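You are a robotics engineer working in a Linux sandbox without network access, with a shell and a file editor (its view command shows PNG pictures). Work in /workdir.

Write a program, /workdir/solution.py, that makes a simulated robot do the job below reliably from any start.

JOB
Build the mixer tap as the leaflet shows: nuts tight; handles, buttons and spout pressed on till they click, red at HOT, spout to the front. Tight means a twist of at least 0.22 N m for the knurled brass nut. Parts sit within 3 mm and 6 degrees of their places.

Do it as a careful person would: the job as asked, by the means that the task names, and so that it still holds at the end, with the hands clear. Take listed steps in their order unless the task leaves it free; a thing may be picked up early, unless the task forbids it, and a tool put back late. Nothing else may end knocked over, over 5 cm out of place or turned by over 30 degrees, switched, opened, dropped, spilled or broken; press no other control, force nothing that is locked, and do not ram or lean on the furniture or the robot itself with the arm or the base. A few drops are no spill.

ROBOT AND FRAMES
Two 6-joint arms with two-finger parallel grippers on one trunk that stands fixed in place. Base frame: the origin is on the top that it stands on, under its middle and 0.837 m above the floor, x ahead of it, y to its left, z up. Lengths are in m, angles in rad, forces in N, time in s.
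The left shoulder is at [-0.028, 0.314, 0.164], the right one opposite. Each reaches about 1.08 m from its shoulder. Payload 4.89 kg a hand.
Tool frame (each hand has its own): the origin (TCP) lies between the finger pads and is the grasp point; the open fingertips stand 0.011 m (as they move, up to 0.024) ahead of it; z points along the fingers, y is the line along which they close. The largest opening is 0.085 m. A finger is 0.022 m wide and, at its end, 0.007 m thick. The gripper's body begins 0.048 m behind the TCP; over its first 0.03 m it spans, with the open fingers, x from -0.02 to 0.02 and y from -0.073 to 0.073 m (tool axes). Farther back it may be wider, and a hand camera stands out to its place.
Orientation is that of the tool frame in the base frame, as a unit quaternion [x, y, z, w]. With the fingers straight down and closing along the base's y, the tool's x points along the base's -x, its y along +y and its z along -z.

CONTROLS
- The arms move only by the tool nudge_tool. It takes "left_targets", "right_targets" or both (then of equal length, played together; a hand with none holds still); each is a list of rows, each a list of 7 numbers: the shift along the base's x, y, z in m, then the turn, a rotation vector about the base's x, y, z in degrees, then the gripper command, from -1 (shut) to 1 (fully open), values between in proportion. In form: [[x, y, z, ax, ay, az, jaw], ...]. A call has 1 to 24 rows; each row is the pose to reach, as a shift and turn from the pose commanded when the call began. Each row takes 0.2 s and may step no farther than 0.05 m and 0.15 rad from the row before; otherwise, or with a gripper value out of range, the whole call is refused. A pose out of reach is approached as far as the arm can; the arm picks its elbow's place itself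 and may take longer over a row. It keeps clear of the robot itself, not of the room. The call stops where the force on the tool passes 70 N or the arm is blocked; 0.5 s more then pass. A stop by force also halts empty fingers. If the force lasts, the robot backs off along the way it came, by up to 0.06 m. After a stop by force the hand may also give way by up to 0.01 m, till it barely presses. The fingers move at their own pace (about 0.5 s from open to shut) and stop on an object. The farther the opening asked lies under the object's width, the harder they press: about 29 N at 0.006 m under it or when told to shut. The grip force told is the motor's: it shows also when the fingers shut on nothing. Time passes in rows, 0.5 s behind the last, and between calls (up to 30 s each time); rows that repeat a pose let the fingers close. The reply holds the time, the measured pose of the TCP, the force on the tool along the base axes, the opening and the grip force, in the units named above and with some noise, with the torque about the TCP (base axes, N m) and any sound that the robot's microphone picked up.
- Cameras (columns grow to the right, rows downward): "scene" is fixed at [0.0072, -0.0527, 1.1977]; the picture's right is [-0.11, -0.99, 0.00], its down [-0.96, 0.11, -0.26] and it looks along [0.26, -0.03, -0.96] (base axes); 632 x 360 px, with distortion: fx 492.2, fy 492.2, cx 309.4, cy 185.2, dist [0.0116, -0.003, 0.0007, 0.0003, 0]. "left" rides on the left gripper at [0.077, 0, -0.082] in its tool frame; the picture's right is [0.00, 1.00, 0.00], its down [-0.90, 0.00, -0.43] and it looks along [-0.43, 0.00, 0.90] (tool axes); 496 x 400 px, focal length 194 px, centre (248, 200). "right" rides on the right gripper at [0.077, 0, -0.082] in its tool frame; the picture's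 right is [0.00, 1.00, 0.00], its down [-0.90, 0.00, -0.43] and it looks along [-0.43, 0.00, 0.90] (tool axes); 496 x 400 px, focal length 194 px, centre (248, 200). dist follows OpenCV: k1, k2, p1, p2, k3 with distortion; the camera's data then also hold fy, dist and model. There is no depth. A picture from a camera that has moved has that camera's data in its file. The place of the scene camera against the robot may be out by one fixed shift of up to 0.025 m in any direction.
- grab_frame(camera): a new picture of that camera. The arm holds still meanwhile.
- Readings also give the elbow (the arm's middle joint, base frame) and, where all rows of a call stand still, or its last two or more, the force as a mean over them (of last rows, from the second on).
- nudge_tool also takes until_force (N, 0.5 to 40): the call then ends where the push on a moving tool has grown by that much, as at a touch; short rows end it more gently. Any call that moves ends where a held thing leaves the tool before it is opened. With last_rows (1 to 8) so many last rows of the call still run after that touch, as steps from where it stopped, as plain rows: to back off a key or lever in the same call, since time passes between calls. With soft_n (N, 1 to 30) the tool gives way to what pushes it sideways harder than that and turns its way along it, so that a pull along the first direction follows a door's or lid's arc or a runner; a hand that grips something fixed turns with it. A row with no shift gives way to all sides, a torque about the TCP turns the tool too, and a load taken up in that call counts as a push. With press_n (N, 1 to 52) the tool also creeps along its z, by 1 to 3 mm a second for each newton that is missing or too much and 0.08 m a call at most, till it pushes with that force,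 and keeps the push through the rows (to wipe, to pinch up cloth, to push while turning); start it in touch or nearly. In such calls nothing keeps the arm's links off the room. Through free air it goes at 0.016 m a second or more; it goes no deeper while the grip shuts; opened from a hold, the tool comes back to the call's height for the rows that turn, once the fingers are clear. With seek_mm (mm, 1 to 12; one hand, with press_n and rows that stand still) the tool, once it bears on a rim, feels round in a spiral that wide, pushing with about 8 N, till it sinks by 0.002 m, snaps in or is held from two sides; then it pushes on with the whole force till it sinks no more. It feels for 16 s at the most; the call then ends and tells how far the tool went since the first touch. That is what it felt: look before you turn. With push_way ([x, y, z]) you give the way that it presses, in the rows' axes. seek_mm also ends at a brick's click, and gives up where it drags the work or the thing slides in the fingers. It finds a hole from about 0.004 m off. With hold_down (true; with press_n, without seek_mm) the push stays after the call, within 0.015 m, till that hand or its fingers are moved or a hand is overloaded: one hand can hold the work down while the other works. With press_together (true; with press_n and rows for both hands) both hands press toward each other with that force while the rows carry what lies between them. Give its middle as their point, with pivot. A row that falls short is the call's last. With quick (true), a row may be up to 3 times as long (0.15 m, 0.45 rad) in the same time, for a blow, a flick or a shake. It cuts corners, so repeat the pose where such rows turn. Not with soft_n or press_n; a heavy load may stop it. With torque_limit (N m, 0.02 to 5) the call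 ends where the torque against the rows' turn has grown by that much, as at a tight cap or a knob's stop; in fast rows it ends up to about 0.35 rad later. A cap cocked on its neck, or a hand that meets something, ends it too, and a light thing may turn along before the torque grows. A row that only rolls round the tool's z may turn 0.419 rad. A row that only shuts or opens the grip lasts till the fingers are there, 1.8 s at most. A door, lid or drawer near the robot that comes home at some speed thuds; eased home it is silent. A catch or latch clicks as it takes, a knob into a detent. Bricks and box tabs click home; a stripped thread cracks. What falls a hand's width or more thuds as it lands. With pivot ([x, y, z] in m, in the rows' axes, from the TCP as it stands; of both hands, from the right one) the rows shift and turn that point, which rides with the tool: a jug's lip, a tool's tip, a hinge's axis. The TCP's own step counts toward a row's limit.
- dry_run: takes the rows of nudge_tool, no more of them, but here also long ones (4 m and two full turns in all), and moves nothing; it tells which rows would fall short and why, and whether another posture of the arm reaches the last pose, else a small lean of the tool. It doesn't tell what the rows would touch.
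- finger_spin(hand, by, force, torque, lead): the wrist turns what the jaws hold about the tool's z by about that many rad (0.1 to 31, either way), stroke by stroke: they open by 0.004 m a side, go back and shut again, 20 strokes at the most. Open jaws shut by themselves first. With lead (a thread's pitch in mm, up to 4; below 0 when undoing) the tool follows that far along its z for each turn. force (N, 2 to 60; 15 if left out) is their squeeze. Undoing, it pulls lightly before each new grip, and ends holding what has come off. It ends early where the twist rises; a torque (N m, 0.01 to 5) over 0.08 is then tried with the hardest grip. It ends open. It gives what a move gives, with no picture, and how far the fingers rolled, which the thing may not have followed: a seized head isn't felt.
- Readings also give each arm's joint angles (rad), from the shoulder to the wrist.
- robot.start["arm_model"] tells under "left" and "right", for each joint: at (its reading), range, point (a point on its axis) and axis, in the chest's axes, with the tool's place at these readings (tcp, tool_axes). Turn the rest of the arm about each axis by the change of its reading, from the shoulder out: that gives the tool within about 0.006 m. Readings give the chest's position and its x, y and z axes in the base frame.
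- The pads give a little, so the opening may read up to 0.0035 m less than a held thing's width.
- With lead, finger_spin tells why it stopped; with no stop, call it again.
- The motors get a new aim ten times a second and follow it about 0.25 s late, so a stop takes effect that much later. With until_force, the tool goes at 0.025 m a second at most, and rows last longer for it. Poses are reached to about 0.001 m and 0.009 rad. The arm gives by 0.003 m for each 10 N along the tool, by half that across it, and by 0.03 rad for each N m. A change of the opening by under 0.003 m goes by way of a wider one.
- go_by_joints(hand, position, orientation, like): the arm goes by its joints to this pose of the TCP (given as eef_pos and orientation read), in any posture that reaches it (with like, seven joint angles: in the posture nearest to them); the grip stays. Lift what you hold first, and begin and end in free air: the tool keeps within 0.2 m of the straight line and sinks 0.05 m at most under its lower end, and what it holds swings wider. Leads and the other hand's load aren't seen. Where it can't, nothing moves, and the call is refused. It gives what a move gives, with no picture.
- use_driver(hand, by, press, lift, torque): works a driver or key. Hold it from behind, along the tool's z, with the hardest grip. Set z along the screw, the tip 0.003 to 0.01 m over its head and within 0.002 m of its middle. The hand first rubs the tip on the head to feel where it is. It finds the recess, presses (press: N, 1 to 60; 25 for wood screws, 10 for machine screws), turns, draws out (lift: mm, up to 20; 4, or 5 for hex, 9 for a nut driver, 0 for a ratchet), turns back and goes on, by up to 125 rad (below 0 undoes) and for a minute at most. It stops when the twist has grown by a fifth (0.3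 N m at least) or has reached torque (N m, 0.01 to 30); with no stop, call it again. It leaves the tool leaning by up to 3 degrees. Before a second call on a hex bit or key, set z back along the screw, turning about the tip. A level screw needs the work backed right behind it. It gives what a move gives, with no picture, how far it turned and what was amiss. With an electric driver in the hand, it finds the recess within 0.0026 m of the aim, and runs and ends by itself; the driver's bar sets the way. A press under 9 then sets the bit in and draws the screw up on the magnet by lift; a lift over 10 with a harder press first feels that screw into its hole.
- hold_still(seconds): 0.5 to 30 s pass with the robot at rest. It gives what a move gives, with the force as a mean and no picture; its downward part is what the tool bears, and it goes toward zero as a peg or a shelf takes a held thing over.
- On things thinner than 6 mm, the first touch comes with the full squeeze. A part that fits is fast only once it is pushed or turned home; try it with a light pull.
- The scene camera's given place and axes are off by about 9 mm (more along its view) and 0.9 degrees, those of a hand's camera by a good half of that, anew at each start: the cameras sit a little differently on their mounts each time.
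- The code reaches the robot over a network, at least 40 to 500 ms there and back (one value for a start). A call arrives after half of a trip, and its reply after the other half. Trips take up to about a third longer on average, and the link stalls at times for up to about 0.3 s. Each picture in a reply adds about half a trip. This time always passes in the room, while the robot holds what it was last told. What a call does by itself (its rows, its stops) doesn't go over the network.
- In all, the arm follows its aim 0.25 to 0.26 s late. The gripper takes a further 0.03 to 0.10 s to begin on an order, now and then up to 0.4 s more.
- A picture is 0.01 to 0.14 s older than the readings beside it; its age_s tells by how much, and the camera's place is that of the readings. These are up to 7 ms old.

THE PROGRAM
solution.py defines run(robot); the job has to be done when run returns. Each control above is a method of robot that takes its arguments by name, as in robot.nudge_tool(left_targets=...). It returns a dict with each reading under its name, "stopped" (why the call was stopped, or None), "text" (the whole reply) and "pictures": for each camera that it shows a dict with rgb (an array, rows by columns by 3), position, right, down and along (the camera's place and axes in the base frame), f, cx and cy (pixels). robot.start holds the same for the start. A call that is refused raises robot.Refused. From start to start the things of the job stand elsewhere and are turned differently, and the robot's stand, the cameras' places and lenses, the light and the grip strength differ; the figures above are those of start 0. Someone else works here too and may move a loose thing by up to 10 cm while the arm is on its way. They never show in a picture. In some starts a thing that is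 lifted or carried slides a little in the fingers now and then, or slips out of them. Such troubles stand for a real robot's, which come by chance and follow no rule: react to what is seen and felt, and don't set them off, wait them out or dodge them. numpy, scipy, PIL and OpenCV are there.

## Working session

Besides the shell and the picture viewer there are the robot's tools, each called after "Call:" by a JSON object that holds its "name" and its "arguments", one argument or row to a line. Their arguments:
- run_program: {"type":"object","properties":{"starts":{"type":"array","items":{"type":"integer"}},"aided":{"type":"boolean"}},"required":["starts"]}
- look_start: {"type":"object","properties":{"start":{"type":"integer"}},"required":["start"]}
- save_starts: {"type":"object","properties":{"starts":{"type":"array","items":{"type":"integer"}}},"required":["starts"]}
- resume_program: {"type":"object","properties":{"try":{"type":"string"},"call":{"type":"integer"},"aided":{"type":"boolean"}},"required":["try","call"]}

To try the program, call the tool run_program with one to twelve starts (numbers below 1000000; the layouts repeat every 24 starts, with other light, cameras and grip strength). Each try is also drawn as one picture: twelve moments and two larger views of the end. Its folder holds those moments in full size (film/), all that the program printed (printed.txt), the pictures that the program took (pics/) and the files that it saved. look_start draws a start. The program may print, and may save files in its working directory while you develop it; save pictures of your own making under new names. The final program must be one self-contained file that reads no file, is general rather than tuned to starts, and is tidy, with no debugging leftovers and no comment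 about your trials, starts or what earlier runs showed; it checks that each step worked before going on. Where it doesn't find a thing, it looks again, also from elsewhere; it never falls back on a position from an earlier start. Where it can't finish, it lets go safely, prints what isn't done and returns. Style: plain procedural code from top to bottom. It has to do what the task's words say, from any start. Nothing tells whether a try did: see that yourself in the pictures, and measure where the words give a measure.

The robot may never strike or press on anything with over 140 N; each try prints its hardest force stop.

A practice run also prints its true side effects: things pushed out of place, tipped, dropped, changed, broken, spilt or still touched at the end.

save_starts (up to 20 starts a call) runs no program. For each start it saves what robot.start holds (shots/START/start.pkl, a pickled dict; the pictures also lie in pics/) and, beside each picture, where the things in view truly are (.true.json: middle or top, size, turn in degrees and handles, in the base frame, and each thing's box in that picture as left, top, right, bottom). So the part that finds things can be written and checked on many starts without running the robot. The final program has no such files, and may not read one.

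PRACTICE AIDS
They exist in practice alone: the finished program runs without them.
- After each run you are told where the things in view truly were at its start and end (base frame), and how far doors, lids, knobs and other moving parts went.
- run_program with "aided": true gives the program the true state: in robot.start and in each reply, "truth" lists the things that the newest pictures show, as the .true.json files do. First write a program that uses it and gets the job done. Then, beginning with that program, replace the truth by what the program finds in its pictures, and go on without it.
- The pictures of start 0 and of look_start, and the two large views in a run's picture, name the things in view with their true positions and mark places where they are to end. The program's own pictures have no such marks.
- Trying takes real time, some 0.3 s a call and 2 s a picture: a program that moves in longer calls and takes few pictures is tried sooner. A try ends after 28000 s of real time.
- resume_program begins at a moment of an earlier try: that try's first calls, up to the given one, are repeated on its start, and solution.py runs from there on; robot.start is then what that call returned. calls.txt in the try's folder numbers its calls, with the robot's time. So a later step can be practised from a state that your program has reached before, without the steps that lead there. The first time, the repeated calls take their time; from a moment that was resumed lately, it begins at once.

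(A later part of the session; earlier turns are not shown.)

```bash
cd /workdir && cat src/a_head.py src/b_robot.py src/c_kit.py src/d_room.py
```

```text
"""Builds the two-handle mixer tap in the order of its leaflet."""
import itertools
import re
from types import SimpleNamespace

import cv2
import numpy as np
from scipy.ndimage import maximum_filter
from scipy.optimize import least_squares
from scipy.spatial.distance import cdist
from scipy.spatial.transform import Rotation

MM = 0.001
DEG = np.pi / 180
EX, EY, UP = np.eye(3)
HANDS = ("left", "right")
now = SimpleNamespace()  # what the program knows of the robot and of the things round it


class Trouble(Exception):
    """A step did not work; it may be tried again."""


def length(v):
    return np.linalg.norm(v, axis=-1)


def unit(v):
    return v / (length(v)[..., None] + 1e-12)


def dot(a, b):
    return (a * b).sum(-1)


def wrap(angle, period=2 * np.pi):
    return (angle + period / 2) % period - period / 2


def turn(vector):
    return Rotation.from_rotvec(vector).as_matrix()


def turn_between(start, end):
    return Rotation.from_matrix(end @ start.T).as_rotvec()


def heading(angle):
    return np.stack([np.cos(angle), np.sin(angle), 0.0 * angle], -1)


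def bearing(v):
    return np.arctan2(v[..., 1], v[..., 0])


def level(v):
    return v * [1, 1, 0]


def frame_about(axis):
    """Axes with this z and a level y."""
    hinge = np.cross(UP, axis)
    hinge = unit(hinge) if length(hinge) > 1e-6 else EY
    return np.column_stack([np.cross(hinge, axis), hinge, axis])


def tilt_of(axes):
    return np.arccos(np.clip(axes[2, 2], -1, 1))


def pointing(yaw, lean=0.0):
    """Tool axes: fingers down, leaning toward the yaw; the camera is on the far side from it."""
    ahead, lean = heading(np.asarray(yaw, float)), np.asarray(lean, float)[..., None]
    x, z = -ahead * np.cos(lean) - UP * np.sin(lean), ahead * np.sin(lean) - UP * np.cos(lean)
    return np.stack([x, np.cross(z, x), z], -1)


def ring(radius, height, count=48):
    return radius * heading(np.arange(count) * 2 * np.pi / count) + height * UP


def spread(corners, step):
    """Points on the line through the corners, at most a step apart."""
    corners = np.asarray(corners, float)
    legs = [np.linspace(a, b, int(np.ceil(length(b - a) / step)), endpoint=False) for a, b in zip(corners, corners[1:])]
    return np.vstack(legs + [corners[-1:]])


# ---------------------------------------------------------------- the robot's build

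SIDE = {"left": -1, "right": 1}
UPPER_ARM, FOREARM, WRIST_OUT, WRIST_ACROSS, HAND_LENGTH = 0.425, 0.392, 0.1, 0.134, 0.242
JOINT_LOW, JOINT_HIGH = np.array([[-2.94, -1.6, 0.35, -1.1, 0.35, -3.0], [2.94, 1.9, 2.8, 4.7, 2.8, 3.0]])
FULL_OPENING = 0.085
PAD_HALF_WIDTH = 0.011


def other(hand):
    return HANDS[hand == "left"]


def arm_base(hand):
    return np.array([0.06, -0.42 * SIDE[hand], 0.164])


def arm_chain(hand, joints):
    """The places of an arm's joints, from its foot to the TCP, and the tool's axes."""
    side, (swing, shoulder, elbow, wrist, bend, roll) = SIDE[hand], np.moveaxis(joints, -1, 0)[..., None]
    ahead = heading(side * swing[..., 0])
    across = side * np.cross(UP, ahead)
    slope = shoulder + elbow - wrist
    out, below = np.cos(slope) * ahead - np.sin(slope) * UP, -np.sin(slope) * ahead - np.cos(slope) * UP
    z = np.sin(bend) * below + np.cos(bend) * across
    x = -np.cos(roll) * out - side * np.sin(roll) * np.cross(z, out)
    links = [arm_base(hand) + 0 * ahead, 0.138 * across, UPPER_ARM * (np.sin(shoulder) * ahead + np.cos(shoulder) * UP),
             -0.131 * across, FOREARM * (np.sin(shoulder + elbow) * ahead + np.cos(shoulder + elbow) * UP),
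             0.127 * across, WRIST_OUT * out, HAND_LENGTH * z]
    return np.cumsum(np.stack(links, -2), -2), np.stack([x, np.cross(z, x), z], -1)


def tool_pose(hand, joints):
    chain, tool = arm_chain(hand, joints)
    return chain[..., -1, :], tool


def joints_for(hand, tcp, tool):
    """Joint angles, elbow up, for these tool poses; not a number where the arm can't take the pose."""
    side, z = SIDE[hand], tool[..., 2]
    wrist = tcp - HAND_LENGTH * z - arm_base(hand)
    with np.errstate(invalid="ignore"):
        swing = wrap(bearing(wrist) - side * np.arcsin(WRIST_ACROSS / length(level(wrist))))
        ahead = heading(swing)
        across = side * np.cross(UP, ahead)
        below = unit(z - dot(z, across)[..., None] * across)
        out = side * np.cross(below, across)
        reach = wrist - WRIST_OUT * out
        far, high = dot(reach, ahead), reach[..., 2]
        elbow = np.arccos((far ** 2 + high ** 2 - UPPER_ARM ** 2 - FOREARM ** 2) / (2 * UPPER_ARM * FOREARM))
    shoulder = np.arctan2(far, high) - np.arctan2(FOREARM * np.sin(elbow), UPPER_ARM + FOREARM * np.cos(elbow))
    slope = np.arctan2(-out[..., 2], dot(out, ahead))
    roll = np.arctan2(-side * dot(tool[..., 0], np.cross(z, out)), -dot(tool[..., 0], out))
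    joints = np.stack([side * swing, shoulder, elbow, wrap(shoulder + elbow - slope - 1.8) + 1.8,
                       np.arctan2(dot(z, below), dot(z, across)), roll + 0 * swing], -1)
    return np.where(((joints > JOINT_LOW) & (joints < JOINT_HIGH)).all(-1, keepdims=True), joints, np.nan)


def tip_reach(width):
    """How far the fingertips stand ahead of the TCP at this opening."""
    return 0.024 - 0.0565 + np.sqrt(0.0565 ** 2 - (width / 2 - 0.0065) ** 2)


def hand_boxes(width):
    """Low and high corners, in the tool frame, of boxes round the hand's +y half: six of the gripper, three behind."""
    half, tip = width / 2 / MM, tip_reach(width) / MM
    boxes = np.array([(-11, 11, half, half + 7, tip - 38, tip), (-10, 10, half + 7, half + 13, tip - 42, tip - 6),
                      (-14, 14, half, half + 22, tip - 52, tip - 39), (-18, 18, half * 0.8, half + 33, tip - 66, tip - 46),
                      (-19, 19, half * 0.4, min(half + 45, 73), -95, tip - 66), (-20, 20, 0, 30, -100, -49),
                      (-58, -32, 0, 18, -122, -79), (60, 102, 0, 17, -117, -80), (36, 70, 0, 8, -122, -99)]) * MM
    return boxes[:, 0::2], boxes[:, 1::2]


def hand_corners(width):
    low, high = hand_boxes(width)
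    corners = np.concatenate([low + (high - low) * pick for pick in itertools.product((0, 0.5, 1), (0, 1), (0, 1))])
    return np.concatenate([corners, corners * [1, -1, 1]])


# Balls along the arm: the link of the chain, how far along it, the radius.
ARM_BALLS = np.array([(link, along, radius) for link, first, last, count, radius in
                      [(0, 0, 1.15, 4, 0.064), (1, 0.12, 1, 9, 0.058), (2, -0.15, 1, 3, 0.06), (3, 0.12, 1, 9, 0.046),
                       (4, -0.1, 1.1, 4, 0.046), (5, -0.2, 1.1, 4, 0.046), (6, -0.05, 0.52, 6, 0.042)]
                      for along in np.linspace(first, last, count)])
INNER_ARM, WRIST = ARM_BALLS[:, 0] < 2, ARM_BALLS[:, 0] > 3


def arm_balls(chain):
    link = ARM_BALLS[:, 0].astype(int)
    return chain[..., link, :] + ARM_BALLS[:, 1:2] * (chain[..., link + 1, :] - chain[..., link, :])


def with_radius(points, radius):
    return np.concatenate([points, np.broadcast_to(radius, points.shape[:-1])[..., None]], -1)


def trunk_balls():
    """The arms' feet and the camera's pole between them, as rows of x, y, z and radius."""
    feet = [(*arm_base(hand)[:2], z, r) for hand in HANDS for z, r in ((0, 0.088), (0.035, 0.086), (0.07, 0.08), (0.115, 0.078))]
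    pole = [(0.02, 0, z, 0.072) for z in (0.01, 0.05, 0.09)] + [(-0.025, 0, z, 0.02) for z in np.arange(0.15, 0.7, 0.025)]
    return np.array(feet + pole)


def gap_to_boxes(points, low, high):
    """Distances from points (..., 3) to boxes; below zero inside."""
    beyond = np.maximum(low - points[..., None, :], points[..., None, :] - high)
    return length(np.maximum(beyond, 0)) + np.minimum(beyond.max(-1), 0)


def hand_gap(tcp, tool, width, balls):
    """For each tool pose, the least distance from the hand's boxes to the balls (x, y, z, radius)."""
    local = np.einsum("nmi,nij->nmj", balls[..., :3] - tcp[:, None], tool)
    local[..., 1] = abs(local[..., 1])
    pose, ball = np.nonzero(length(local - [0.02, 0, -0.055]) - balls[..., 3] < 0.135)
    low, high = hand_boxes(width)
    gaps = np.full(len(tcp), 0.03)
    radii = np.broadcast_to(balls[..., 3], local.shape[:2])[pose, ball]
    np.minimum.at(gaps, pose, gap_to_boxes(local[pose, ball], low, high).min(-1, initial=1) - radii)
    return gaps


def ball_gap(centres, radii, balls):
    """For each set of centres (n, m, 3), the least distance from its balls to the other balls."""
    if not len(balls):
        return np.ones(len(centres))
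    gaps = (cdist(centres.reshape(-1, 3), balls[:, :3]) - balls[:, 3]).min(1)
    return (gaps.reshape(centres.shape[:2]) - radii).min(1)


def robot_gap(hand, joints, width, other_joints):
    """For each posture, the room to spare between the arm and itself, the trunk and the other arm."""
    chain, tool = arm_chain(hand, joints)
    balls, radii = arm_balls(chain), ARM_BALLS[:, 2]
    other_chain, other_tool = arm_chain(other(hand), other_joints)
    other_hand = other_chain[-1] + hand_corners(FULL_OPENING)[::2] @ other_tool.T
    fixed = np.vstack([trunk_balls(), with_radius(arm_balls(other_chain), radii + 0.016), with_radius(other_hand, 0.03)])
    folded = length(balls[:, WRIST, None] - balls[:, None, INNER_ARM]) - radii[WRIST, None] - radii[INNER_ARM] - 0.02
    outer = ARM_BALLS[:, 0] > 1
    return np.min([ball_gap(balls[:, outer], radii[outer], fixed), folded.min((1, 2)), hand_gap(chain[:, -1], tool, width, fixed),
                   hand_gap(chain[:, -1], tool, width, with_radius(balls, radii + 0.016)[:, ~WRIST])], 0)


# ---------------------------------------------------------------- the kit

def shape(pieces=(), loops=(), rods=(), slab=None, studs=(), bore=-1):
    """A shape from measures in mm, its foot at the origin.

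    pieces: convex round bodies as (radius, height) from below; loops: further edges that show; rods: (end, end, radius);
    slab: half length, half width and height of a flat base; studs: (x, y, radius, top) of what stands on it;
    bore: the radius of a hole right through it.
    """
    balls = [with_radius(ring(r, z, int(r + 3)), 0.0) for piece in pieces for r, z in spread(piece, 8)]
    balls += [with_radius(spread([a, b], r), r) for a, b, r in rods]
    balls += [with_radius(ring(r, z, int(r + 3)) + [x, y, 0], 0.0) for x, y, r, top in studs for z in np.arange(top, 12, -8)]
    if slab:
        rim = np.array([(1, 1, 1), (-1, 1, 1), (-1, -1, 1), (1, -1, 1), (1, 1, 1)]) * slab
        loops, balls = [spread(rim, 10)[:-1], *loops], balls + [with_radius(spread(rim, 6), 0.0)]
    balls = np.vstack(balls) * MM
    low, high = (balls[:, :3] - balls[:, 3:]).min(0), (balls[:, :3] + balls[:, 3:]).max(0)
    return SimpleNamespace(pieces=[np.array(piece) * MM for piece in pieces], loops=[loop * MM for loop in loops],
                           rods=[(np.array(a) * MM, np.array(b) * MM, r * MM) for a, b, r in rods], slab=slab and np.array(slab) * MM,
                           bore=bore * MM, balls=balls, middle=(low + high) / 2, height=high[2],
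                           size=(length(balls[:, :3] - (low + high) / 2) + balls[:, 3]).max())


FOOT = [[(9, 0), (9, 8)], [(12.5, 8), (12.5, 10.5)]]
SWAN_NECK = [(0, 0, 30)] + [(52 - 52 * np.cos(a), 0, 63 + 52 * np.sin(a)) for a in np.linspace(0, np.pi, 9)] + [(104, 0, 44)]
CROSS = [EX, EY, -EX, -EY]
BUTTON = shape([[(8.8, 0), (8.8, 8.5), (7.8, 10)]])
SHAPES = {
    "seal": shape([[(8.6, 0), (9, 0.6), (9, 5.4), (8.6, 6)]], [ring(3.8, 6)]),
    "riser": shape(FOOT + [[(7.5, 10.5), (7.5, 102)]], [ring(7.5, 102)]),
    "cartridge": shape(FOOT + [[(8.9, 10.5), (8.9, 26), (8.3, 26.6)], [(3.9, 26.6), (3.9, 52), (3.2, 52.6)]]),
    "nut": shape([[(18, 0), (18, 14.3), (17.3, 15)]], [ring(17.7, 14.7), ring(10, 15), ring(13, 0)]),
    "cover": shape([[(22, 0), (22, 17), (21, 23), (18, 28), (13, 32.5), (8, 34)]], [ring(4.7, 34)]),
    "handle": shape([[(9, 0), (9, 22), (8, 23)], [(3.5, 23), (3.5, 29)]],
                    rods=[(way * a + 17 * UP, way * 22.5 + 17 * UP, r) for way in CROSS for a, r in ((10, 3.7), (22.45, 5.8))]),
    "red button": BUTTON,
    "blue button": BUTTON,
    "spring": shape([[(12, 0), (12, 60)]], [ring(9, 60)]),
    "collar": shape([[(14, 0), (14, 10)]], [ring(14, 10), ring(8.5, 10), ring(8.5, 0)], bore=8.5),
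    "spout": shape([[(12, 0), (12, 24)]], rods=[(a, b, 8) for a, b in zip(SWAN_NECK, SWAN_NECK[1:])]),
    "socket": shape([[(25, 14), (25, 16.5), (22, 20)], [(22, 20), (22, 43.6)], [(13, 45.5), (13, 56)]],
                    [ring(22, 43.6), ring(13, 56), ring(10.3, 56)]),
    "plate": shape(slab=(120, 55, 12), loops=[ring(8.5, 12) + [x, -38, 0] for x in (-90, 90)],
                   rods=[((18 * k, 0, 28), (58 * k, 0, 28), 12) for k in (-1, 1)]),
    "tray": shape(slab=(128.5, 149, 10), studs=[(-97.5, 119 - 60 * k, r, top) for k in range(5) for r, top in ((6, 19), (3, 25))]
                  + [(97.5, y, 13, 16) for y in (123, 73, 24)] + [(32.5, y, 15, 13) for y in (114, 38)]
                  + [(-32.5, y, 10, 13) for y in (118, 56, -7, -64)] + [(-32.5, -123, 7, 35), (97.5, -28, 7, 30), (97.5, -132, 8, 44)]),
}
SOCKET_SPACING, RED_DOT, BLUE_DOT = 0.076, np.array([-0.09, -0.038, 0]), np.array([0.09, -0.038, 0])


def thing(kind, origin, axes=np.eye(3)):
    return SimpleNamespace(kind=kind, shape=SHAPES[kind], origin=np.asarray(origin, float), axes=axes)


def shifted(part, shift, spin=np.eye(3), pivot=np.zeros(3)):
    return thing(part.kind, pivot + shift + spin @ (part.origin - pivot), spin @ part.axes)


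def without(parts, part):
    return [each for each in parts if each is not part]


def middle_of(part):
    return part.origin + part.axes @ part.shape.middle


def balls_of(parts):
    return np.vstack([np.zeros((0, 4))] + [with_radius(p.origin + p.shape.balls[:, :3] @ p.axes.T, p.shape.balls[:, 3]) for p in parts])


def inside(form, points, skin):
    """Which points, in a shape's own frame, lie deeper than the skin in it."""
    radii, found = np.hypot(points[..., 0], points[..., 1]), np.zeros(points.shape[:-1], bool)
    for piece in form.pieces:
        found |= radii < np.interp(points[..., 2], piece[:, 1], piece[:, 0], left=0, right=0) - skin
    found &= radii > form.bore + skin
    for a, b, radius in form.rods:
        along = np.clip((points - a) @ (b - a) / dot(b - a, b - a), 0, 1)
        found |= length(points - a - along[..., None] * (b - a)) < radius - skin
    return found


# ---------------------------------------------------------------- room to move

# Space that the arms keep out of, as low and high corners: wall, wall cupboards, the sink's side and its tap, the counter's end.
KEEP_OUT = np.array([[(0.68, -2, -1), (2, 2, 2)], [(0.36, -2, 0.64), (2, 2, 2)], [(0, 0.6, -1), (2, 2, 2)],
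                     [(0.48, 0.2, -1), (2, 0.5, 0.4)], [(-0.15, -2, -1), (2, -0.77, 0.26)], [(-0.15, -2, -1), (0.06, -0.6, 0.14)]])
LEAFLET_LEAN, LEAFLET_LENGTH, LEAFLET_WIDTH = 36 * DEG, 0.328, 0.42
TRAVEL_FLOOR, TRAVEL_GAP = 0.062, 0.018


def things():
    return [now.tray] * bool(now.tray) + now.tap + now.loose


def travel_floor():
    """The height that a travelling hand keeps over: that of the small parts, or of a taller one whose place is not known."""
    return max([TRAVEL_FLOOR] + [SHAPES[kind].height + 0.015 for kind in RESTS if missing(kind)])


def leaflet_block(foot, width):
    return foot, turn(EY * LEAFLET_LEAN), np.array([-0.004, -width / 2, 0]), np.array([0.2, width / 2, LEAFLET_LENGTH])


def room_gap(points):
    """Distances from points to the room's fittings and the leaflet."""
    foot, axes, low, high = now.leaflet
    return np.minimum(gap_to_boxes(points, KEEP_OUT[:, 0], KEEP_OUT[:, 1]).min(-1),
                      gap_to_boxes((points - foot) @ axes, low[None], high[None])[..., 0])


def ground_gap(points, parts):
    """Distances from points to the counter and the slabs on it. Height is well known, so it counts threefold."""
    stretch = np.array([1, 1, 3])
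    gaps = [3 * points[..., 2]]
    for part in parts:
        if part.shape.slab is not None:
            high = part.shape.slab[None] * stretch
            gaps.append(gap_to_boxes((points - part.origin) @ part.axes * stretch, -high, high)[..., 0])
    return np.min(gaps, 0)


def carried(tcp, tool, points):
    return tcp[:, None] + np.einsum("nij,mj->nmi", tool, points)


def balls_near(parts, places, reach):
    balls = balls_of(parts)
    return balls[((balls[:, :3] > places.min(0) - reach) & (balls[:, :3] < places.max(0) + reach)).all(1)]


def scene_gap(hand, joints, width, parts):
    """For each posture, how near the hand and the arm come to these things and the room."""
    chain, tool = arm_chain(hand, joints)
    tcp, outer = chain[:, -1], ARM_BALLS[:, 0] > 0
    corners, arm, radii = carried(tcp, tool, hand_corners(width)), arm_balls(chain)[:, outer], ARM_BALLS[outer, 2]
    return np.min([hand_gap(tcp, tool, width, balls_near(parts, tcp, 0.17)), ground_gap(corners, parts).min(1),
                   room_gap(corners[:, ::2]).min(1), (np.minimum(room_gap(arm), arm[..., 2] - 0.015) - radii).min(1),
                   ball_gap(arm[:, -14:], radii[-14:] + 0.005, balls_of(parts)[::9])], 0)


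def travel_gap(hand, joints):
    """As scene_gap for the hand with its load, kept over the travel floor; -1 where it meets the robot."""
    width = max(now.jaw[hand], width_of(hand))
    tcp, tool = tool_pose(hand, joints)
    gaps, lowest = scene_gap(hand, joints, width, things()), carried(tcp, tool, hand_corners(width))[..., 2].min(1)
    if now.load:
        balls = balls_of([now.load])
        balls = balls[::1 + len(balls) // 45]
        load = carried(tcp, tool, balls[:, :3])
        gaps = np.min([gaps, ball_gap(load, balls[:, 3], balls_near(things(), tcp, 0.17)), (room_gap(load) - balls[:, 3]).min(1),
                       ball_gap(load, balls[:, 3], trunk_balls())], 0)
        lowest = np.minimum(lowest, load[..., 2].min(1))
    free = robot_gap(hand, joints, width, joints_of(other(hand))) > -0.004
    return np.where(free, np.minimum(gaps, lowest - travel_floor()), -1)
```

```bash
cd /workdir && cat src/e_move.py src/j_grip.py
```

```text
# ---------------------------------------------------------------- moving

PARKED = {"left": joints_for("left", np.array([0.27, 0.33, 0.28]), pointing(-90 * DEG)),
          "right": np.array([-2.9, 0.1, 1.5, 1.6, np.pi / 2, 0])}
GIVE = 0.0003  # how far the arm yields to a newton along the tool
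DOWN = [0, 0, -1]


def call(name, **arguments):
    try:
        reply = getattr(now.robot, name)(**arguments)
    except now.robot.Refused as refusal:
        raise Trouble(f"the robot refused a move: {refusal}")
    if "left_eef_pos" in reply:
        now.reading = reply
    for sound in re.findall("snap|click|pop", str(reply.get("heard"))):
        now.clicked = sound != "pop"
    return reply


def pose_of(hand):
    return np.array(now.reading[hand + "_eef_pos"]), Rotation.from_quat(now.reading[hand + "_orientation"]).as_matrix()


def joints_of(hand):
    return np.delete(now.reading[hand + "_joint angles"], 2)


def width_of(hand):
    return float(np.clip(now.reading[hand + "_grip_width"], 0, FULL_OPENING))


def held_part(hand):
    tcp, tool = pose_of(hand)
    return shifted(now.load, tcp, tool)


def rows_for(hand, path):
    start, axes = now.aim[hand]
    jaw = now.jaw[hand] / FULL_OPENING * 2 - 1
    return {hand + "_targets": [np.concatenate([tcp - start, turn_between(axes, tool) / DEG, [jaw]]).tolist() for tcp, tool in path]}


def force_on(hand):
    return np.array(now.reading[hand + "_wrist_force"])


def toward(start, end, share):
    return start[0] + (end[0] - start[0]) * share, turn(turn_between(start[1], end[1]) * share) @ start[1]


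def aim_after(hand, path, arrived, options):
    """The pose that the robot now aims at. It isn't told, so in free air the reckoning is drawn toward the readings."""
    (tcp, tool), force = pose_of(hand), force_on(hand)
    if "press_n" in options:
        return level(path[-1][0]) + (tcp - GIVE * force) * UP, path[-1][1]
    if arrived:
        share = 0.35 if length(tcp - path[-1][0]) < 0.0018 else 0.7
        return toward(path[-1], (tcp, tool), share * (length(force) < 2.5 and "torque_limit" not in options))
    if "until_force" in options:
        way = path[-1][0] - now.aim[hand][0]
        return toward(now.aim[hand], path[-1], dot(tcp - now.aim[hand][0], way) / (dot(way, way) + 1e-12))
    return tcp, tool


def play(hand, path, **options):
    """Takes the tool through these poses. Tells whether it came to the last one."""
    while path:
        near = list(itertools.takewhile(lambda pose: length(turn_between(now.aim[hand][1], pose[1])) < 2.15, path[:24]))
        reply = call("nudge_tool", **rows_for(hand, near), **options)
        tcp, tool = pose_of(hand)
        arrived = not reply["stopped"] and length(tcp - near[-1][0]) < 0.006 and length(turn_between(tool, near[-1][1])) < 0.06
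        now.aim[hand] = aim_after(hand, near, arrived, options)
        if now.load and (width_of(hand) < 0.004 or "left the tool" in str(reply["stopped"])):
            now.load, now.lost_at = None, level(tcp)
            raise Trouble("a part slipped out of the fingers")
        if not arrived:
            return False
        path = path[len(near):]
    return True


def straight(hand, tcp, tool=None, step=0.04, **options):
    start = now.aim[hand]
    end = tcp, start[1] if tool is None else tool
    count = max(1, int(np.ceil(max(length(tcp - start[0]) / step, length(turn_between(start[1], end[1])) / 0.12))))
    return play(hand, [toward(start, end, k / count) for k in range(1, count + 1)], **options)


def stay(hand, rows=1, **options):
    return play(hand, [now.aim[hand]] * rows, **options)


def press(hand, push):
    stay(hand, 6, press_n=float(push), push_way=DOWN)


def ease_off(hand):
    """Raises the aim till the hand bears on nothing."""
    straight(hand, now.aim[hand][0] + GIVE * force_on(hand) * UP)


def set_jaw(hand, width):
    now.jaw[hand] = min(width, FULL_OPENING)
    stay(hand, 2)


def between(hand, stops, step, turn_step):
    """Postures from stop to stop, evenly by the joints, with the tool going no more than a step each time."""
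    postures = [stops[0]]
    for start, end in zip(stops, stops[1:]):
        tcp, tool = tool_pose(hand, np.linspace(start, end, 9))
        turns = Rotation.from_matrix(tool[1:] @ tool[:-1].transpose(0, 2, 1)).magnitude()
        count = int(np.ceil(8 * max(length(np.diff(tcp, axis=0)).max() / step, turns.max() / turn_step) - 0.02))
        postures += list(np.linspace(start, end, count + 1)[1:])
    return np.array(postures)


def lowest_clear(hand, tcp, tool):
    """The lowest place, at or over this one, from which the hand can travel; else the one with the most room."""
    places = tcp + np.arange(0, 0.24, 0.008)[:, None] * UP
    postures = joints_for(hand, places, np.broadcast_to(tool, (len(places), 3, 3)))
    postures = postures[np.cumsum(np.isnan(postures[:, 0])) == 0]
    return places[np.minimum(travel_gap(hand, postures), TRAVEL_GAP).argmax()] if len(postures) else tcp


def at_height(hand, joints, height, or_higher=True):
    tcp, tool = tool_pose(hand, joints)
    moved = joints_for(hand, level(tcp) + max(height, tcp[2] * or_higher) * UP, tool)
    return joints if np.isnan(moved[0]) else moved


def route(hand, start, goal):
    """Postures to pass on a clear way from the start to the goal, as low as may be; with a load it rises late."""
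    needed = min(TRAVEL_GAP, *travel_gap(hand, np.array([start, goal]))) - 0.003
    heights, chance = [tool_pose(hand, joints)[0][2] for joints in (start, goal)], np.random.default_rng(0)
    tries = [(min(heights) + 0.025 * k, late, 0) for k in range(10) for late in ((0.7, 0.35, 0) if now.load else (0,))]
    tries += [(chance.uniform(min(heights), 0.34), 0, chance.normal(0, [0.2, 0.15, 0.2, 0.2, 0.1, 0.6])) for _ in range(110)]
    for height, late, aside in tries:
        low = at_height(hand, start + (goal - start) * late, heights[0], False)
        ends = [at_height(hand, joints, height) for joints in (low, goal)]
        middle = at_height(hand, np.clip((ends[0] + ends[1]) / 2 + aside, JOINT_LOW + 0.01, JOINT_HIGH - 0.01), height)
        stops = [start, low, ends[0], middle, ends[1], goal]
        if all(travel_gap(hand, between(hand, stops, step, step * 9)).min() >= needed for step in (0.05, 0.013)):
            return stops
    raise Trouble(f"there is no clear way for the {hand} arm")


def lift_clear(hand):
    tcp, tool = now.aim[hand]
    top = lowest_clear(hand, tcp, tool)
    if top[2] > tcp[2]:
        straight(hand, top, step=0.025)


def travel(hand, goal):
    lift_clear(hand)
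    start = joints_for(hand, *now.aim[hand])
    stops = route(hand, joints_of(hand) if np.isnan(start[0]) else start, goal)
    if not play(hand, list(zip(*tool_pose(hand, between(hand, stops, 0.03 if now.load else 0.044, 0.12)[1:])))):
        raise Trouble(f"the {hand} arm was held up on its way")


def go(hand, tcp, tool):
    """Takes the hand to this pose, or as near over it as it can travel."""
    if now.busy != hand:
        park(other(hand))
        now.busy = hand
    top = lowest_clear(hand, tcp, tool)
    goal = joints_for(hand, top, tool)
    if np.isnan(goal[0]):
        raise Trouble(f"the {hand} arm does not reach that far")
    travel(hand, goal)


def home_in(hand, tcp, tool):
    """Aims at a pose close by again and again, till the hand rests in it as nearly as the arm's play allows."""
    for _ in range(4):
        play(hand, [(tcp, tool)] * 2)
        if length((pose_of(hand)[0] - tcp) * [1, 1, 0.4]) < 0.0005:
            return


def come_down(hand, tcp, tool):
    """Lowers the hand to this pose, feeling for things in the way."""
    for above in (0.009, 0):
        if not straight(hand, tcp + above * UP, tool, step=0.004, until_force=5):
            raise Trouble("something is in the way of the hand")
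    home_in(hand, tcp, tool)


def park(hand):
    goal = PARKED[hand].copy()
    if hand == "right":
        goal[5] = np.clip(joints_of(hand)[5], -2.5, 2.5)
    if abs(joints_of(hand) - goal).max() > 0.1:
        travel(hand, goal)


# ---------------------------------------------------------------- choosing a grip

# For each kind (mm): its width in the fingers, how near to its foot they may come, and the top of the band that they can hold.
GRIPS = {kind: np.array(measures) * MM for kind, measures in {
    "seal": (18, 1.5, 3.5), "cartridge": (17.8, 12.5, 26), "riser": (15, 55, 100), "nut": (35.4, 3, 15), "cover": (44, 5, 19),
    "handle": (37, 9, 22), "red button": (17.6, 2.5, 9), "blue button": (17.6, 2.5, 9), "spring": (24, 30, 60),
    "collar": (28, 2.5, 10), "spout": (16, 52, 85)}.items()}
ENOUGH_ROOM, LEAST_ROOM, RELEASE = 0.005, 0.002, 0.009


def grip_poses(kind, lean, ahead, rise, step=15):
    """Tool poses in a part's frame, from each side that it allows; the fingertips' middle is ahead of its axis by so much."""
    width, low, _ = GRIPS[kind]
    sides = np.array({"handle": (45, 135, 225, 315), "spout": (0, 180, 90, 270)}.get(kind, range(0, 360, step))) * DEG
    tools = pointing(sides, lean)
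    tips = heading(sides) * ahead * np.sign(lean) + UP * (low + rise + PAD_HALF_WIDTH * abs(np.sin(lean)))
    return tips - tools[..., 2] * tip_reach(width), tools


def grips_for(part):
    """The ways to hold a part as (drawback, lean, ahead, rise), best first; the drawback counts against the room round the hand."""
    width, low, top = GRIPS[part.kind]
    axis, tilt, grips = np.arange(low, top, 0.2 * MM)[:, None] * UP, tilt_of(part.axes), []
    leans = np.array([0, 7, 15, 25, 35, 45, 60, 75, 90, 110, 135, 180]) * DEG
    for lean, ahead, rise in itertools.product([*leans, *-leans[1:-1]], (0, 0.0035, 0.007), (0, 0.003, 0.012)):
        tcps, tools = grip_poses(part.kind, lean, ahead, rise)
        on_pad = (axis - tcps[0]) @ tools[0]
        held = ((abs(on_pad[:, 0]) < PAD_HALF_WIDTH) & (on_pad[:, 2] < tip_reach(width))).sum() * 0.2 * MM / min(top - low, 0.012)
        slant = abs(abs(lean) - tilt) if tilt > 1 else abs(lean)
        if held > 0.4 and (lean or not ahead) and abs(abs(lean) - tilt) < 62 * DEG:
            grips.append((0.003 * slant * (3 if part.kind == "handle" else 1) + 0.0003 * (lean < 0) + 0.002 * (1 - min(held, 1))
                          + 0.05 * (ahead + rise), lean, ahead, rise))
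    return sorted(grips)


def room_for(hand, joints, width, parts):
    """For each posture, the room round the hand and the arm; -1 where it meets the robot."""
    return np.where(robot_gap(hand, joints, width, PARKED[other(hand)]) > 0, scene_gap(hand, joints, width, parts), -1)


def obstacles(handled):
    """All things; those being handled are known best, so the hand may come nearer to them."""
    shrunk = [thing(part.kind, part.origin, part.axes) for part in handled]
    for part in shrunk:
        part.shape = SimpleNamespace(**{**vars(part.shape), "balls": part.shape.balls - [0, 0, 0, 0.003]})
    return [part for part in things() if not any(part is each for each in handled)] + shrunk


def approaches(hand, part, poses, width, parts, height):
    """These grips on a part, each with the arm's posture and the least room on the way straight down from this much higher."""
    axes = frame_about(part.axes[:, 2]) if is_round(part) else part.axes
    tcps, tools, rises = part.origin + poses[0] @ axes.T, axes @ poses[1], np.array([0, 0.01, 0.025, *np.linspace(0.045, height, 3)])
    joints = joints_for(hand, tcps[:, None] + rises[:, None] * UP, np.repeat(tools[:, None], len(rises), 1))
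    fair = (abs(np.diff(joints, axis=1)) < 0.6).all((1, 2)) & (abs(tools[:, 2, 1]) < 0.18) & (tools[:, 2, 2] < -0.45)
    rooms = np.where(fair, 2 * ENOUGH_ROOM, -1.0)
    for k in range(len(rises)):
        clear = rooms > LEAST_ROOM
        if clear.any():
            rooms[clear] = np.minimum(rooms[clear], room_for(hand, joints[clear, k], width, parts))
    return SimpleNamespace(tcps=tcps, tools=tools, joints=np.nan_to_num(joints[:, 0]), rooms=np.where(rooms > LEAST_ROOM, rooms, -1))


def stack_under(place):
    return [part for part in now.tap[1:] if length(level(part.origin - place)) < 0.02]


def top_over(place):
    """The height of what stands at a place."""
    return max([place[2]] + [part.origin[2] + part.shape.height for part in stack_under(place)])


def plan_move(part, goal):
    """The hand, opening and tool poses with the most room for taking a part up and putting it at a goal; None if there are none."""
    width, best, least = GRIPS[part.kind][0], None, -0.1
    at_part, at_goal = obstacles([part]), without(obstacles(stack_under(goal.origin)), part)
    drop = max(0.08, top_over(goal.origin) + 0.03 - goal.origin[2])
    for (drawback, *grip), hand, spare in itertools.product(grips_for(part), (now.busy, other(now.busy)), (0.014, 0.008)):
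        drawback += 0.0005 * (hand != now.busy) + 0.0015 * (spare < 0.01)
        if ENOUGH_ROOM - drawback <= least or abs(abs(grip[0]) - tilt_of(goal.axes)) > 62 * DEG:
            continue
        poses = grip_poses(part.kind, *grip)
        takes = approaches(hand, part, poses, width + spare, at_part, 0.08)
        if takes.rooms.max() - drawback <= least:
            continue
        puts = approaches(hand, shifted(goal, 0.002 * UP), poses, width + RELEASE, at_goal, drop)
        rooms = np.minimum(takes.rooms[:, None], puts.rooms)
        if part.kind == "spout":
            rooms = np.where(np.eye(4), rooms - [0, 0.0005, 0.003, 0.003], -1)
        rolls = abs(takes.joints[:, 5:] - puts.joints[:, 5]) + abs(takes.joints[:, 5:] - joints_of(hand)[5])
        merits = 5 * np.minimum(rooms, ENOUGH_ROOM) + takes.rooms[:, None] + puts.rooms - 0.0005 * rolls
        i, j = np.unravel_index(merits.argmax(), merits.shape)
        if min(rooms[i, j], ENOUGH_ROOM) - drawback > least:
            least = min(rooms[i, j], ENOUGH_ROOM) - drawback
            best = SimpleNamespace(part=part, goal=goal, hand=hand, opening=width + spare, merit=least, grip=grip, room=rooms[i, j],
                                   tcp=takes.tcps[i], tool=takes.tools[i], last_tool=puts.tools[j], to_seat=bool(stack_under(goal.origin)))
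    return best


def free_spots(part):
    """Clear, flat places between the tray and the tap or on the tray, the roomier and nearer first."""
    corners = now.tray.origin + (now.tray.shape.slab * [[1, 1, 0], [-1, 1, 0], [-1, -1, 0], [1, -1, 0]]) @ now.tray.axes.T
    hull = cv2.convexHull(np.float32([*corners, now.tap[0].origin])[:, :2].copy())
    spots = np.array([cell for cell in CELLS[::4, ::4].reshape(-1, 3) if cv2.pointPolygonTest(hull, tuple(cell[:2]), True) > 0.02])
    balls = balls_of(without(things(), part))
    gaps = cdist(spots[:, :2], balls[:, :2]) - balls[:, 3]
    merits = np.minimum(gaps.min(1), 0.045) + 0.3 * np.minimum(gaps[:, balls[:, 2] > 0.02].min(1), 0.1) - 0.03 * length(spots - part.origin)
    merits[(gaps.min(1) < 0.024) | on_slab(now.tap[0], spots) | (room_gap(spots + 0.1 * UP) < 0.08)] = -1
    chosen = []
    for k in np.argsort(-merits):
        if merits[k] > -1 and len(chosen) < 4 and all(length(level(spots[k] - spot)) > 0.05 for spot in chosen):
            chosen.append(spots[k] + ground_height(spots[k]) * UP)
    return chosen


def plan_standing(part, spots):
    return next(filter(None, (plan_move(part, thing(part.kind, spot)) for spot in spots)), None)


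def plan_relay(part):
    """A move that stands an awkward part on a free spot, or else lays it there so that it can be stood up next."""
    spots, tilt = free_spots(part), tilt_of(part.axes)
    plan = plan_standing(part, spots)
    for spot, yaw in itertools.product(spots if tilt > 1 else [], np.arange(0, 360, 45) * DEG):
        if not plan:
            lying = resting(part.kind, tilt if tilt < 2 else np.pi / 2, yaw)
            lying = shifted(lying, spot - level(middle_of(lying)))
            plan = plan_standing(lying, [spot]) and plan_move(part, lying)
    return plan


def plan_turning(nut):
    """The hand and the tool poses round a nut's foot, clockwise, of the longest stroke that there is room for."""
    best, most, parts = None, 0, obstacles(stack_under(nut.origin)[:1] + [nut])
    for lean, hand in itertools.product(np.array([0, 27, 35, -27, -35]) * DEG, (now.busy, other(now.busy))):
        ease = 1 - 0.3 * abs(lean) - 0.1 * (hand != now.busy)
        if 11 * ease > most:
            tcps, tools = grip_poses("nut", lean, 0.004, 0, step=10)
            ways = approaches(hand, nut, (tcps[::-1], tools[::-1]), GRIPS["nut"][0] + RELEASE, parts, top_over(nut.origin) - 0.03)
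            roomy = ways.rooms > 0.0035
            onward = roomy & np.roll(roomy, -1) & (abs(np.roll(ways.joints, -1, 0) - ways.joints) < 0.45).all(1)
            counts = np.array([np.append(np.roll(onward, -first), False).argmin() for first in range(36)])
            first, count = counts.argmax(), counts.max()
            if count >= 4 and min(count, 11) * ease > most:
                stroke = (first + max(count - 12, 0) // 2 + np.arange(min(count, 12) + 1)) % 36
                most, best = min(count, 11) * ease, (hand, ways.tcps[stroke] - nut.origin, ways.tools[stroke])
    if not best:
        raise Trouble("there is no room to turn the nut")
    return best
```

```bash
cd /workdir && cat src/k_steps.py src/z_run.py
```

```text
# ---------------------------------------------------------------- taking and setting down

def look_closer(hand, plan):
    """The part as the hand sees it from over its place."""
    view, others = view_from(hand, plan.tcp, plan.tool), without(things(), plan.part)
    hinges = [] if is_round(plan.part) and tilt_of(plan.part.axes) < 0.1 else [UP]
    (part,), score = fit([view], slide([view], [plan.part], [EX, EY], 0.004, others), [EX, EY], hinges, others)
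    now.loose = without(now.loose, plan.part)
    if score < 0.85 * LEAST_LIKENESS[part.kind][0] or colour_match([view], part) < 0.15 * LEAST_LIKENESS[part.kind][1]:
        now.lost_at = middle_of(part)
        raise Trouble(f"the {part.kind} is not where it was")
    now.loose.append(part)
    return part


def take(plan):
    hand, width = plan.hand, GRIPS[plan.part.kind][0]
    now.jaw[hand] = plan.opening
    part = look_closer(hand, plan)
    spin = part.axes @ plan.part.axes.T
    plan.tcp, plan.tool = part.origin + spin @ (plan.tcp - plan.part.origin), spin @ plan.tool
    now.plan, now.lost_at = plan, middle_of(part)
    straight(hand, level(plan.tcp) + now.aim[hand][0] * UP, plan.tool)
    come_down(hand, plan.tcp, plan.tool)
    set_jaw(hand, 0)
    if not -0.0045 < width_of(hand) - width < 0.0035:
        let_go(hand, plan.opening)
        raise Trouble(f"the fingers did not get the {part.kind}")
    tcp, tool = pose_of(hand)
    load = shifted(part, -tool.T @ tcp, tool.T)
    load = shifted(load, np.zeros(3), turn(turn_between(load.axes, plan.tool.T @ part.axes) * [1, 0, 1]), tip_reach(width) * UP)
    now.loose, now.load, now.lost_at = without(now.loose, part), shifted(load, -load.origin * EY), None
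    straight(hand, now.aim[hand][0] + 0.02 * UP, step=0.005)


def let_go(hand, opening):
    now.load = None
    set_jaw(hand, opening)
    lift_clear(hand)


def tool_for(goal, tool):
    """The tool's axes, near to these, in which it holds its load as the goal stands."""
    tool = turn(np.cross(tool @ now.load.axes[:, 2], goal.axes[:, 2])) @ tool
    if not is_round(goal):
        x = goal.axes.T @ tool @ now.load.axes[:, 0]
        tool = turn(-goal.axes[:, 2] * wrap(bearing(x), np.pi / 2)) @ tool
    return tool


def refit_load(view):
    """Follows the held part where it has slid down or swung in the fingers."""
    (held,), view.held = view.held, []
    hinges = [view.tool[:, 1], held.axes[:, 2]] * (held.kind == "spout")
    (part,), score = fit([view], slide([view], [held], [UP], 0.003), [UP], hinges, about=view.tcp + view.tool[:, 2] * 0.015)
    view.held = [part if hinges or held.origin[2] - part.origin[2] > 0.0022 else held]
    now.load = shifted(view.held[0], -view.tool.T @ view.tcp, view.tool.T)
    return score


def set_down(hand, tcp, tool):
    """Lowers the load toward this pose till it touches, and lets go."""
    go(hand, tcp, tool)
    if straight(hand, tcp + 0.012 * UP, step=0.004, until_force=3):
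        home_in(hand, tcp + 0.012 * UP, tool)
        straight(hand, tcp - 0.008 * UP, step=0.0012, until_force=2.5)
    part = held_part(hand)
    now.loose.append(part)
    now.lost_at = middle_of(part)
    let_go(hand, GRIPS[part.kind][0] + 0.014)


def look_for_lost():
    """Looks round the place where something has moved or gone; if the tap or the tray does not show there, over the whole top."""
    place, now.lost_at = now.lost_at, None
    if place is not None:
        try:
            take_stock(views_round(place))
        except Trouble:
            survey()


# ---------------------------------------------------------------- the job

HOT, MIDDLE, COLD = 1, 2, 3
STATION_NAMES = {HOT: "at HOT", MIDDLE: "in the middle", COLD: "at COLD"}
STEPS = [("seal", HOT), ("seal", MIDDLE), ("seal", COLD), ("cartridge", HOT), ("cartridge", COLD), ("riser", MIDDLE),
         ("nut", HOT), ("nut", COLD), ("nut", MIDDLE), ("cover", HOT), ("cover", COLD), ("handle", HOT), ("handle", COLD),
         ("red button", HOT), ("blue button", COLD), ("spring", MIDDLE), ("collar", MIDDLE), ("spout", MIDDLE)]
# For each kind, heights of its foot (mm): under which it has passed all rims, where the fingers let go, where it ends; and the push (N).
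SEATS = {kind: np.array(measures) * [MM, MM, MM, 1] for kind, measures in {
    "seal": (58.7, 55.5, 42, 0), "cartridge": (52, 48, 48, 14), "riser": (52, 48, 48, 14), "nut": (56, 53, 48.5, 5),
    "cover": (50, 46, 46, 5), "handle": (88, 82, 82, 10), "red button": (109, 105, 105, 10), "blue button": (109, 105, 105, 10),
    "spring": (67.7, 63.5, 63.5, 0), "collar": (127.7, 123.5, 123.5, 0), "spout": (144, 134, 134, 12)}.items()}
# The least likeness of a fitted part's edges and of its colour.
SEATED_LIKENESS = {"cartridge": (0.52, 0.3), "riser": (0.5, 0.1), "nut": (0.58, 0.45), "cover": (0.35, 0.25), "handle": (0.27, 0.2),
                   "red button": (0.5, 0.15), "blue button": (0.5, 0.15), "spring": (0.36, 0.1), "collar": (0.42, 0.1), "spout": (0.33, 0.2)}
CLICKING = ("handle", "red button", "blue button", "spout")
ASIDES = np.vstack([ring(0.0011, 0, 7)[np.arange(7) * 3 % 7], ring(0.0023, 0, 11)[np.arange(11) * 4 % 11]])
THREAD_PITCH, TIGHT, AMPLY_TIGHT = 0.0015, 0.22, 0.29


def seat_of(kind, station, height):
    axes = now.tap[0].axes @ turn(UP * -np.pi / 2 * (kind == "spout"))
    return thing(kind, level(now.tap[station].origin) + height * UP, axes)


def fitted(kind, station):
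    return next((part for part in stack_under(now.tap[station].origin) if part.kind == kind), None)


def fetch(kind, station):
    """Takes up a part of this kind in a grip that it can be fitted from, setting it down elsewhere first if need be."""
    for _ in range(4):
        if not loose(kind):
            survey()
        direct = [part for part in loose(kind) if tilt_of(part.axes) < 4 * DEG or kind == "spout"]
        seat = seat_of(kind, station, SEATS[kind][1])
        plan = max(filter(None, (plan_move(part, seat) for part in direct)), key=lambda plan: plan.merit, default=None)
        if plan:
            return take(plan)
        plan = next(filter(None, map(plan_relay, loose(kind))), None)
        if not plan:
            break
        take(plan)
        tool = tool_for(plan.goal, plan.last_tool)
        set_down(plan.hand, plan.goal.origin - tool @ now.load.origin, tool)
        look_for_lost()
    now.loose = [part for part in now.loose if part.kind != kind]
    raise Trouble(f"no {kind} can be got hold of")


def sight_tap(view):
    if not refit_tap([view]):
        now.lost_at = now.tap[0].origin
        raise Trouble("the tap is not where it was")


def guide_at(view, station):
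    """The part at a station whose axis the next one has to follow, as this view shows it."""
    guide = fitted("riser", station) or fitted("cartridge", station) or now.tap[station]
    others = without(now.tap, guide)
    if guide.kind == "riser":
        (seen,), score = fit([view], [guide], [], [EX, EY], others, (3, 1.5, 1, 0.7), guide.origin)
    elif fitted("nut", station):
        return now.tap[station]
    else:
        (seen,), score = fit([view], [guide], [EX, EY], [], others)
    return seen if score > 0.35 else guide


def sight_station(hand, tool, station):
    """Looks past the load at its station, and gives the part there that is to guide it."""
    place = now.tap[station].origin
    foot = level(place) + (top_over(place) + 0.02) * UP - 0.03 * unit(level(tool[:, 0]))
    view = view_from(hand, foot - tool @ now.load.origin, tool)
    refit_load(view)
    sight_tap(view)
    return guide_at(view, station)


def lower_onto(hand, tool, guide, station):
    """Lowers the load along its guide till it has passed all rims. Where it bears on one, it is lifted and tried a little to the side."""
    kind, socket = now.load.kind, level(now.tap[station].origin)
    passed, seated, _, push = SEATS[kind]

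    def tcp_at(height):
        along = guide.origin + guide.axes[:, 2] * (height - guide.origin[2])
        return ((along + socket + height * UP) / 2 if kind == "nut" and height < 0.075 else along) - tool @ now.load.origin

    go(hand, tcp_at(top_over(socket)), tool)
    come_down(hand, tcp_at(top_over(socket) + 0.003), tool)
    lowest, centre, aside, asides = 1.0, np.zeros(3), np.zeros(3), list(ASIDES)
    for _ in range(24):
        if straight(hand, tcp_at(seated - 0.005) + centre + aside, tool, step=0.0012, until_force=3.5) and kind not in CLICKING:
            raise Trouble(f"the {kind} met no seat")
        if push and not now.clicked:
            press(hand, push)
        height, force = held_part(hand).origin[2], force_on(hand)
        if height < passed or now.clicked:
            return
        if height < lowest - 0.002:
            lowest, centre, aside, asides = height, centre + aside, np.zeros(3), list(ASIDES)
        if force[2] < 2 and length(level(force)) > 1.8:
            centre += 0.0006 * unit(level(force))
        elif force[2] > push / 2 or not push:
            if not asides:
                break
            aside = asides.pop(0)
            lifted = level(now.aim[hand][0]) + tcp_at(height + 0.003) * UP
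            play(hand, [(lifted, tool)] + [(tcp_at(height + 0.003) + centre + aside, tool)] * 2)
    raise Trouble(f"the {kind} does not go down to its seat")


def is_fast(hand):
    """Whether the part in the fingers stays put under a light pull."""
    rest = now.aim[hand][0]
    fast = not straight(hand, rest + 0.0035 * UP, step=0.0004, until_force=2.5)
    straight(hand, rest)
    return fast


def press_home(hand, opening):
    """Presses the load on till it clicks or holds, and stays on when the fingers open."""
    for push in (6, 14, 22, 22):
        press(hand, push)
        ease_off(hand)
        if push == 6 and now.clicked:
            now.clicked = is_fast(hand) and now.clicked
        if now.clicked or push > 20 and is_fast(hand):
            now.clicked = True
            set_jaw(hand, opening)
            if now.clicked:
                return
            set_jaw(hand, 0)
            if is_fast(hand):
                return
    raise Trouble(f"the {now.load.kind} does not click on")


def fit_part(kind, station):
    if not now.load:
        fetch(kind, station)
    hand, opening = now.busy, GRIPS[kind][0] + RELEASE
    guide = sight_station(hand, now.plan.last_tool, station)
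    seat, now.clicked = seat_of(kind, station, SEATS[kind][1 if kind == "nut" else 2]), False
    lower_onto(hand, tool_for(seat, now.plan.last_tool), guide, station)
    if kind in CLICKING:
        press_home(hand, opening)
    else:
        ease_off(hand)
    now.tap.append(seat)
    let_go(hand, opening)


def seal_shows(views, seal):
    """Whether a seal's colour shows in the part of its socket's bore that the views see."""
    points, reds = level(seal.origin) + ring(0.0065, 0.048, 24), []
    for view in views:
        at_rim = points + (view.place - points) * 0.008 / (view.place[2] - 0.048)
        shown = in_sight(view, points) & (length(level(at_rim - seal.origin)) < 0.0097)
        reds += list((sample(view.planes, project(view, points)[None])[0] - now.tint[view.hand])[shown, 1])
    return len(reds) > 3 and np.median(reds) > 0.6


def shows_seated(views, kind, station):
    refit_tap(views)
    part = fitted(kind, station)
    if kind == "seal":
        return seal_shows(views, part)
    others, (edges, colour) = without(now.tap, part), SEATED_LIKENESS[kind]
    (seen,), score = fit(views, slide(views, [part], [UP], 0.003, others), [UP], [], others)
    return score > edges and abs(seen.origin[2] - part.origin[2]) < 0.0028 and colour_match(views, seen) > colour


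def check_seated(kind, station, views):
    """Looks whether a fitted part is in its place; if it does not show there and turns up elsewhere, it counts as loose again."""
    if shows_seated(views, kind, station):
        return
    views = views_round(now.tap[station].origin + top_over(now.tap[station].origin) * UP)
    if not views or shows_seated(views, kind, station):
        return
    part = fitted(kind, station)
    now.tap = without(now.tap, part)
    take_stock(views)
    if missing(kind):
        survey()
    if not missing(kind):
        raise Trouble(f"the {kind} has not stayed in its place")
    print(f"The {kind} {STATION_NAMES[station]} was felt to seat, but does not show well.")
    now.tap.append(seat_of(kind, station, part.origin[2]))


def twist_on(hand, axis):
    """The torque about the upright through this point with which the fingers turn clockwise."""
    return now.reading[hand + "_torque"][2] + np.cross(pose_of(hand)[0] - axis, force_on(hand))[2]


def tighten(station):
    """Runs the nut down stroke by stroke, then twists it a little at a time till it bears the twist asked for."""
    hand, tcps, tools = plan_turning(fitted("nut", station))
    width, sweep, sink = GRIPS["nut"][0], (len(tcps) - 1) * 10 * DEG, THREAD_PITCH / (2 * np.pi)
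    now.jaw[hand] = width + RELEASE
    sight_tap(view_from(hand, fitted("nut", station).origin + tcps[0], tools[0]))
    nut = fitted("nut", station)
    foot, turned, twists = nut.origin.copy(), 0.0, []
    come_down(hand, foot + tcps[0], tools[0])

    def arc(start, end, step, sink=0.0):
        angles = np.linspace(start, end, int(np.ceil(abs(end - start) / step)) + 1)
        return [(foot + turn(-UP * angle) @ tcps[0] - UP * sink * (angle - start), turn(-UP * angle) @ tools[0]) for angle in angles[1:]]

    def stroke(snug):
        """Grips, turns, lets go and turns back. Gives the angle turned and the most twist that the nut bore at rest."""
        now.jaw[hand], most = 0.0, 0.0
        if snug:
            stay(hand, 2)
            for pose in arc(0, min(sweep, 44 * DEG), 4 * DEG):
                if most < AMPLY_TIGHT:
                    play(hand, [pose] * 3)
                    most = max(most, twist_on(hand, foot))
        else:
            play(hand, [now.aim[hand]] + arc(0, sweep, 7.6 * DEG, sink), torque_limit=0.15)
        angle, force, held = -turn_between(tools[0], pose_of(hand)[1])[2], level(force_on(hand)), width_of(hand)
        foot[:] += force * 0.0001 * (length(force) > 4) - UP * sink * angle * (foot[2] > SEATS["nut"][2])
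        nut.origin[2], now.jaw[hand] = foot[2], width + RELEASE
        play(hand, [now.aim[hand]] + arc(angle, 0, 14 * DEG) + [(foot + tcps[0], tools[0])], quick=True)
        if abs(held - width) > 0.004:
            raise Trouble("the fingers did not get the nut")
        return angle, most

    snug = False
    while max(twists, default=0) < (AMPLY_TIGHT if len(twists) < 4 else TIGHT + 0.02):
        if turned > 12 * np.pi or len(twists) > 7:
            raise Trouble("the nut does not get tight")
        angle, twist = stroke(snug)
        turned, twists = turned + max(angle, 0.3), twists + [twist] * bool(twist > 0.12)
        snug = twist > 0.12 if snug else angle < sweep - 6 * DEG
    nut.origin[2] = SEATS["nut"][2]
    lift_clear(hand)


def begin(robot):
    now.robot, now.reading, now.busy = robot, robot.start, "left"
    now.load, now.plan, now.lost_at, now.clicked = None, None, None, False
    now.aim = {hand: pose_of(hand) for hand in HANDS}
    now.jaw = {hand: FULL_OPENING for hand in HANDS}
    now.mount = {hand: np.zeros(6) for hand in HANDS}
    now.tray, now.tap, now.loose, now.tint = None, [], [], {}
    now.leaflet = leaflet_block(np.array([0.49, -0.2, 0]), 0.7)


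def free_hand(keep_load):
    """Takes the hand up out of the work; a load that is not to be kept goes back to where it was taken."""
    hand = now.busy
    if not now.load and now.jaw[hand] == 0:
        set_jaw(hand, max(width_of(hand) + RELEASE, 0.03))
    lift_clear(hand)
    if now.load and not (keep_load and abs(width_of(hand) - GRIPS[now.load.kind][0]) < 0.0045 and now.plan.to_seat):
        set_down(hand, now.plan.tcp, now.plan.tool)


def persist(step, *arguments):
    """Tries a step till it works, freeing the hand and looking about before each new try."""
    for attempt in range(8):
        try:
            if attempt:
                free_hand(attempt % 3)
                look_for_lost()
            return step(*arguments)
        except Trouble as trouble:
            last = trouble
    raise last


def do_step(kind, station):
    if not fitted(kind, station):
        fit_part(kind, station)
    check_seated(kind, station, [take_view(now.busy)])
    if kind == "nut":
        tighten(station)
        check_seated(kind, station, [take_view(now.busy)])


def clear_hands():
    free_hand(False)
    park(now.busy)


def run(robot):
    begin(robot)
    to_do = list(STEPS)
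    try:
        persist(survey)
        while to_do:
            persist(do_step, *to_do[0])
            to_do.pop(0)
        print("The tap is built.")
    except Trouble as trouble:
        print(f"Stopped, as {trouble}. Not done:", ", ".join(f"{kind} {STATION_NAMES[station]}" for kind, station in to_do))
    try:
        persist(clear_hands)
    except Trouble as trouble:
        print(f"The hands are not clear, as {trouble}.")
```

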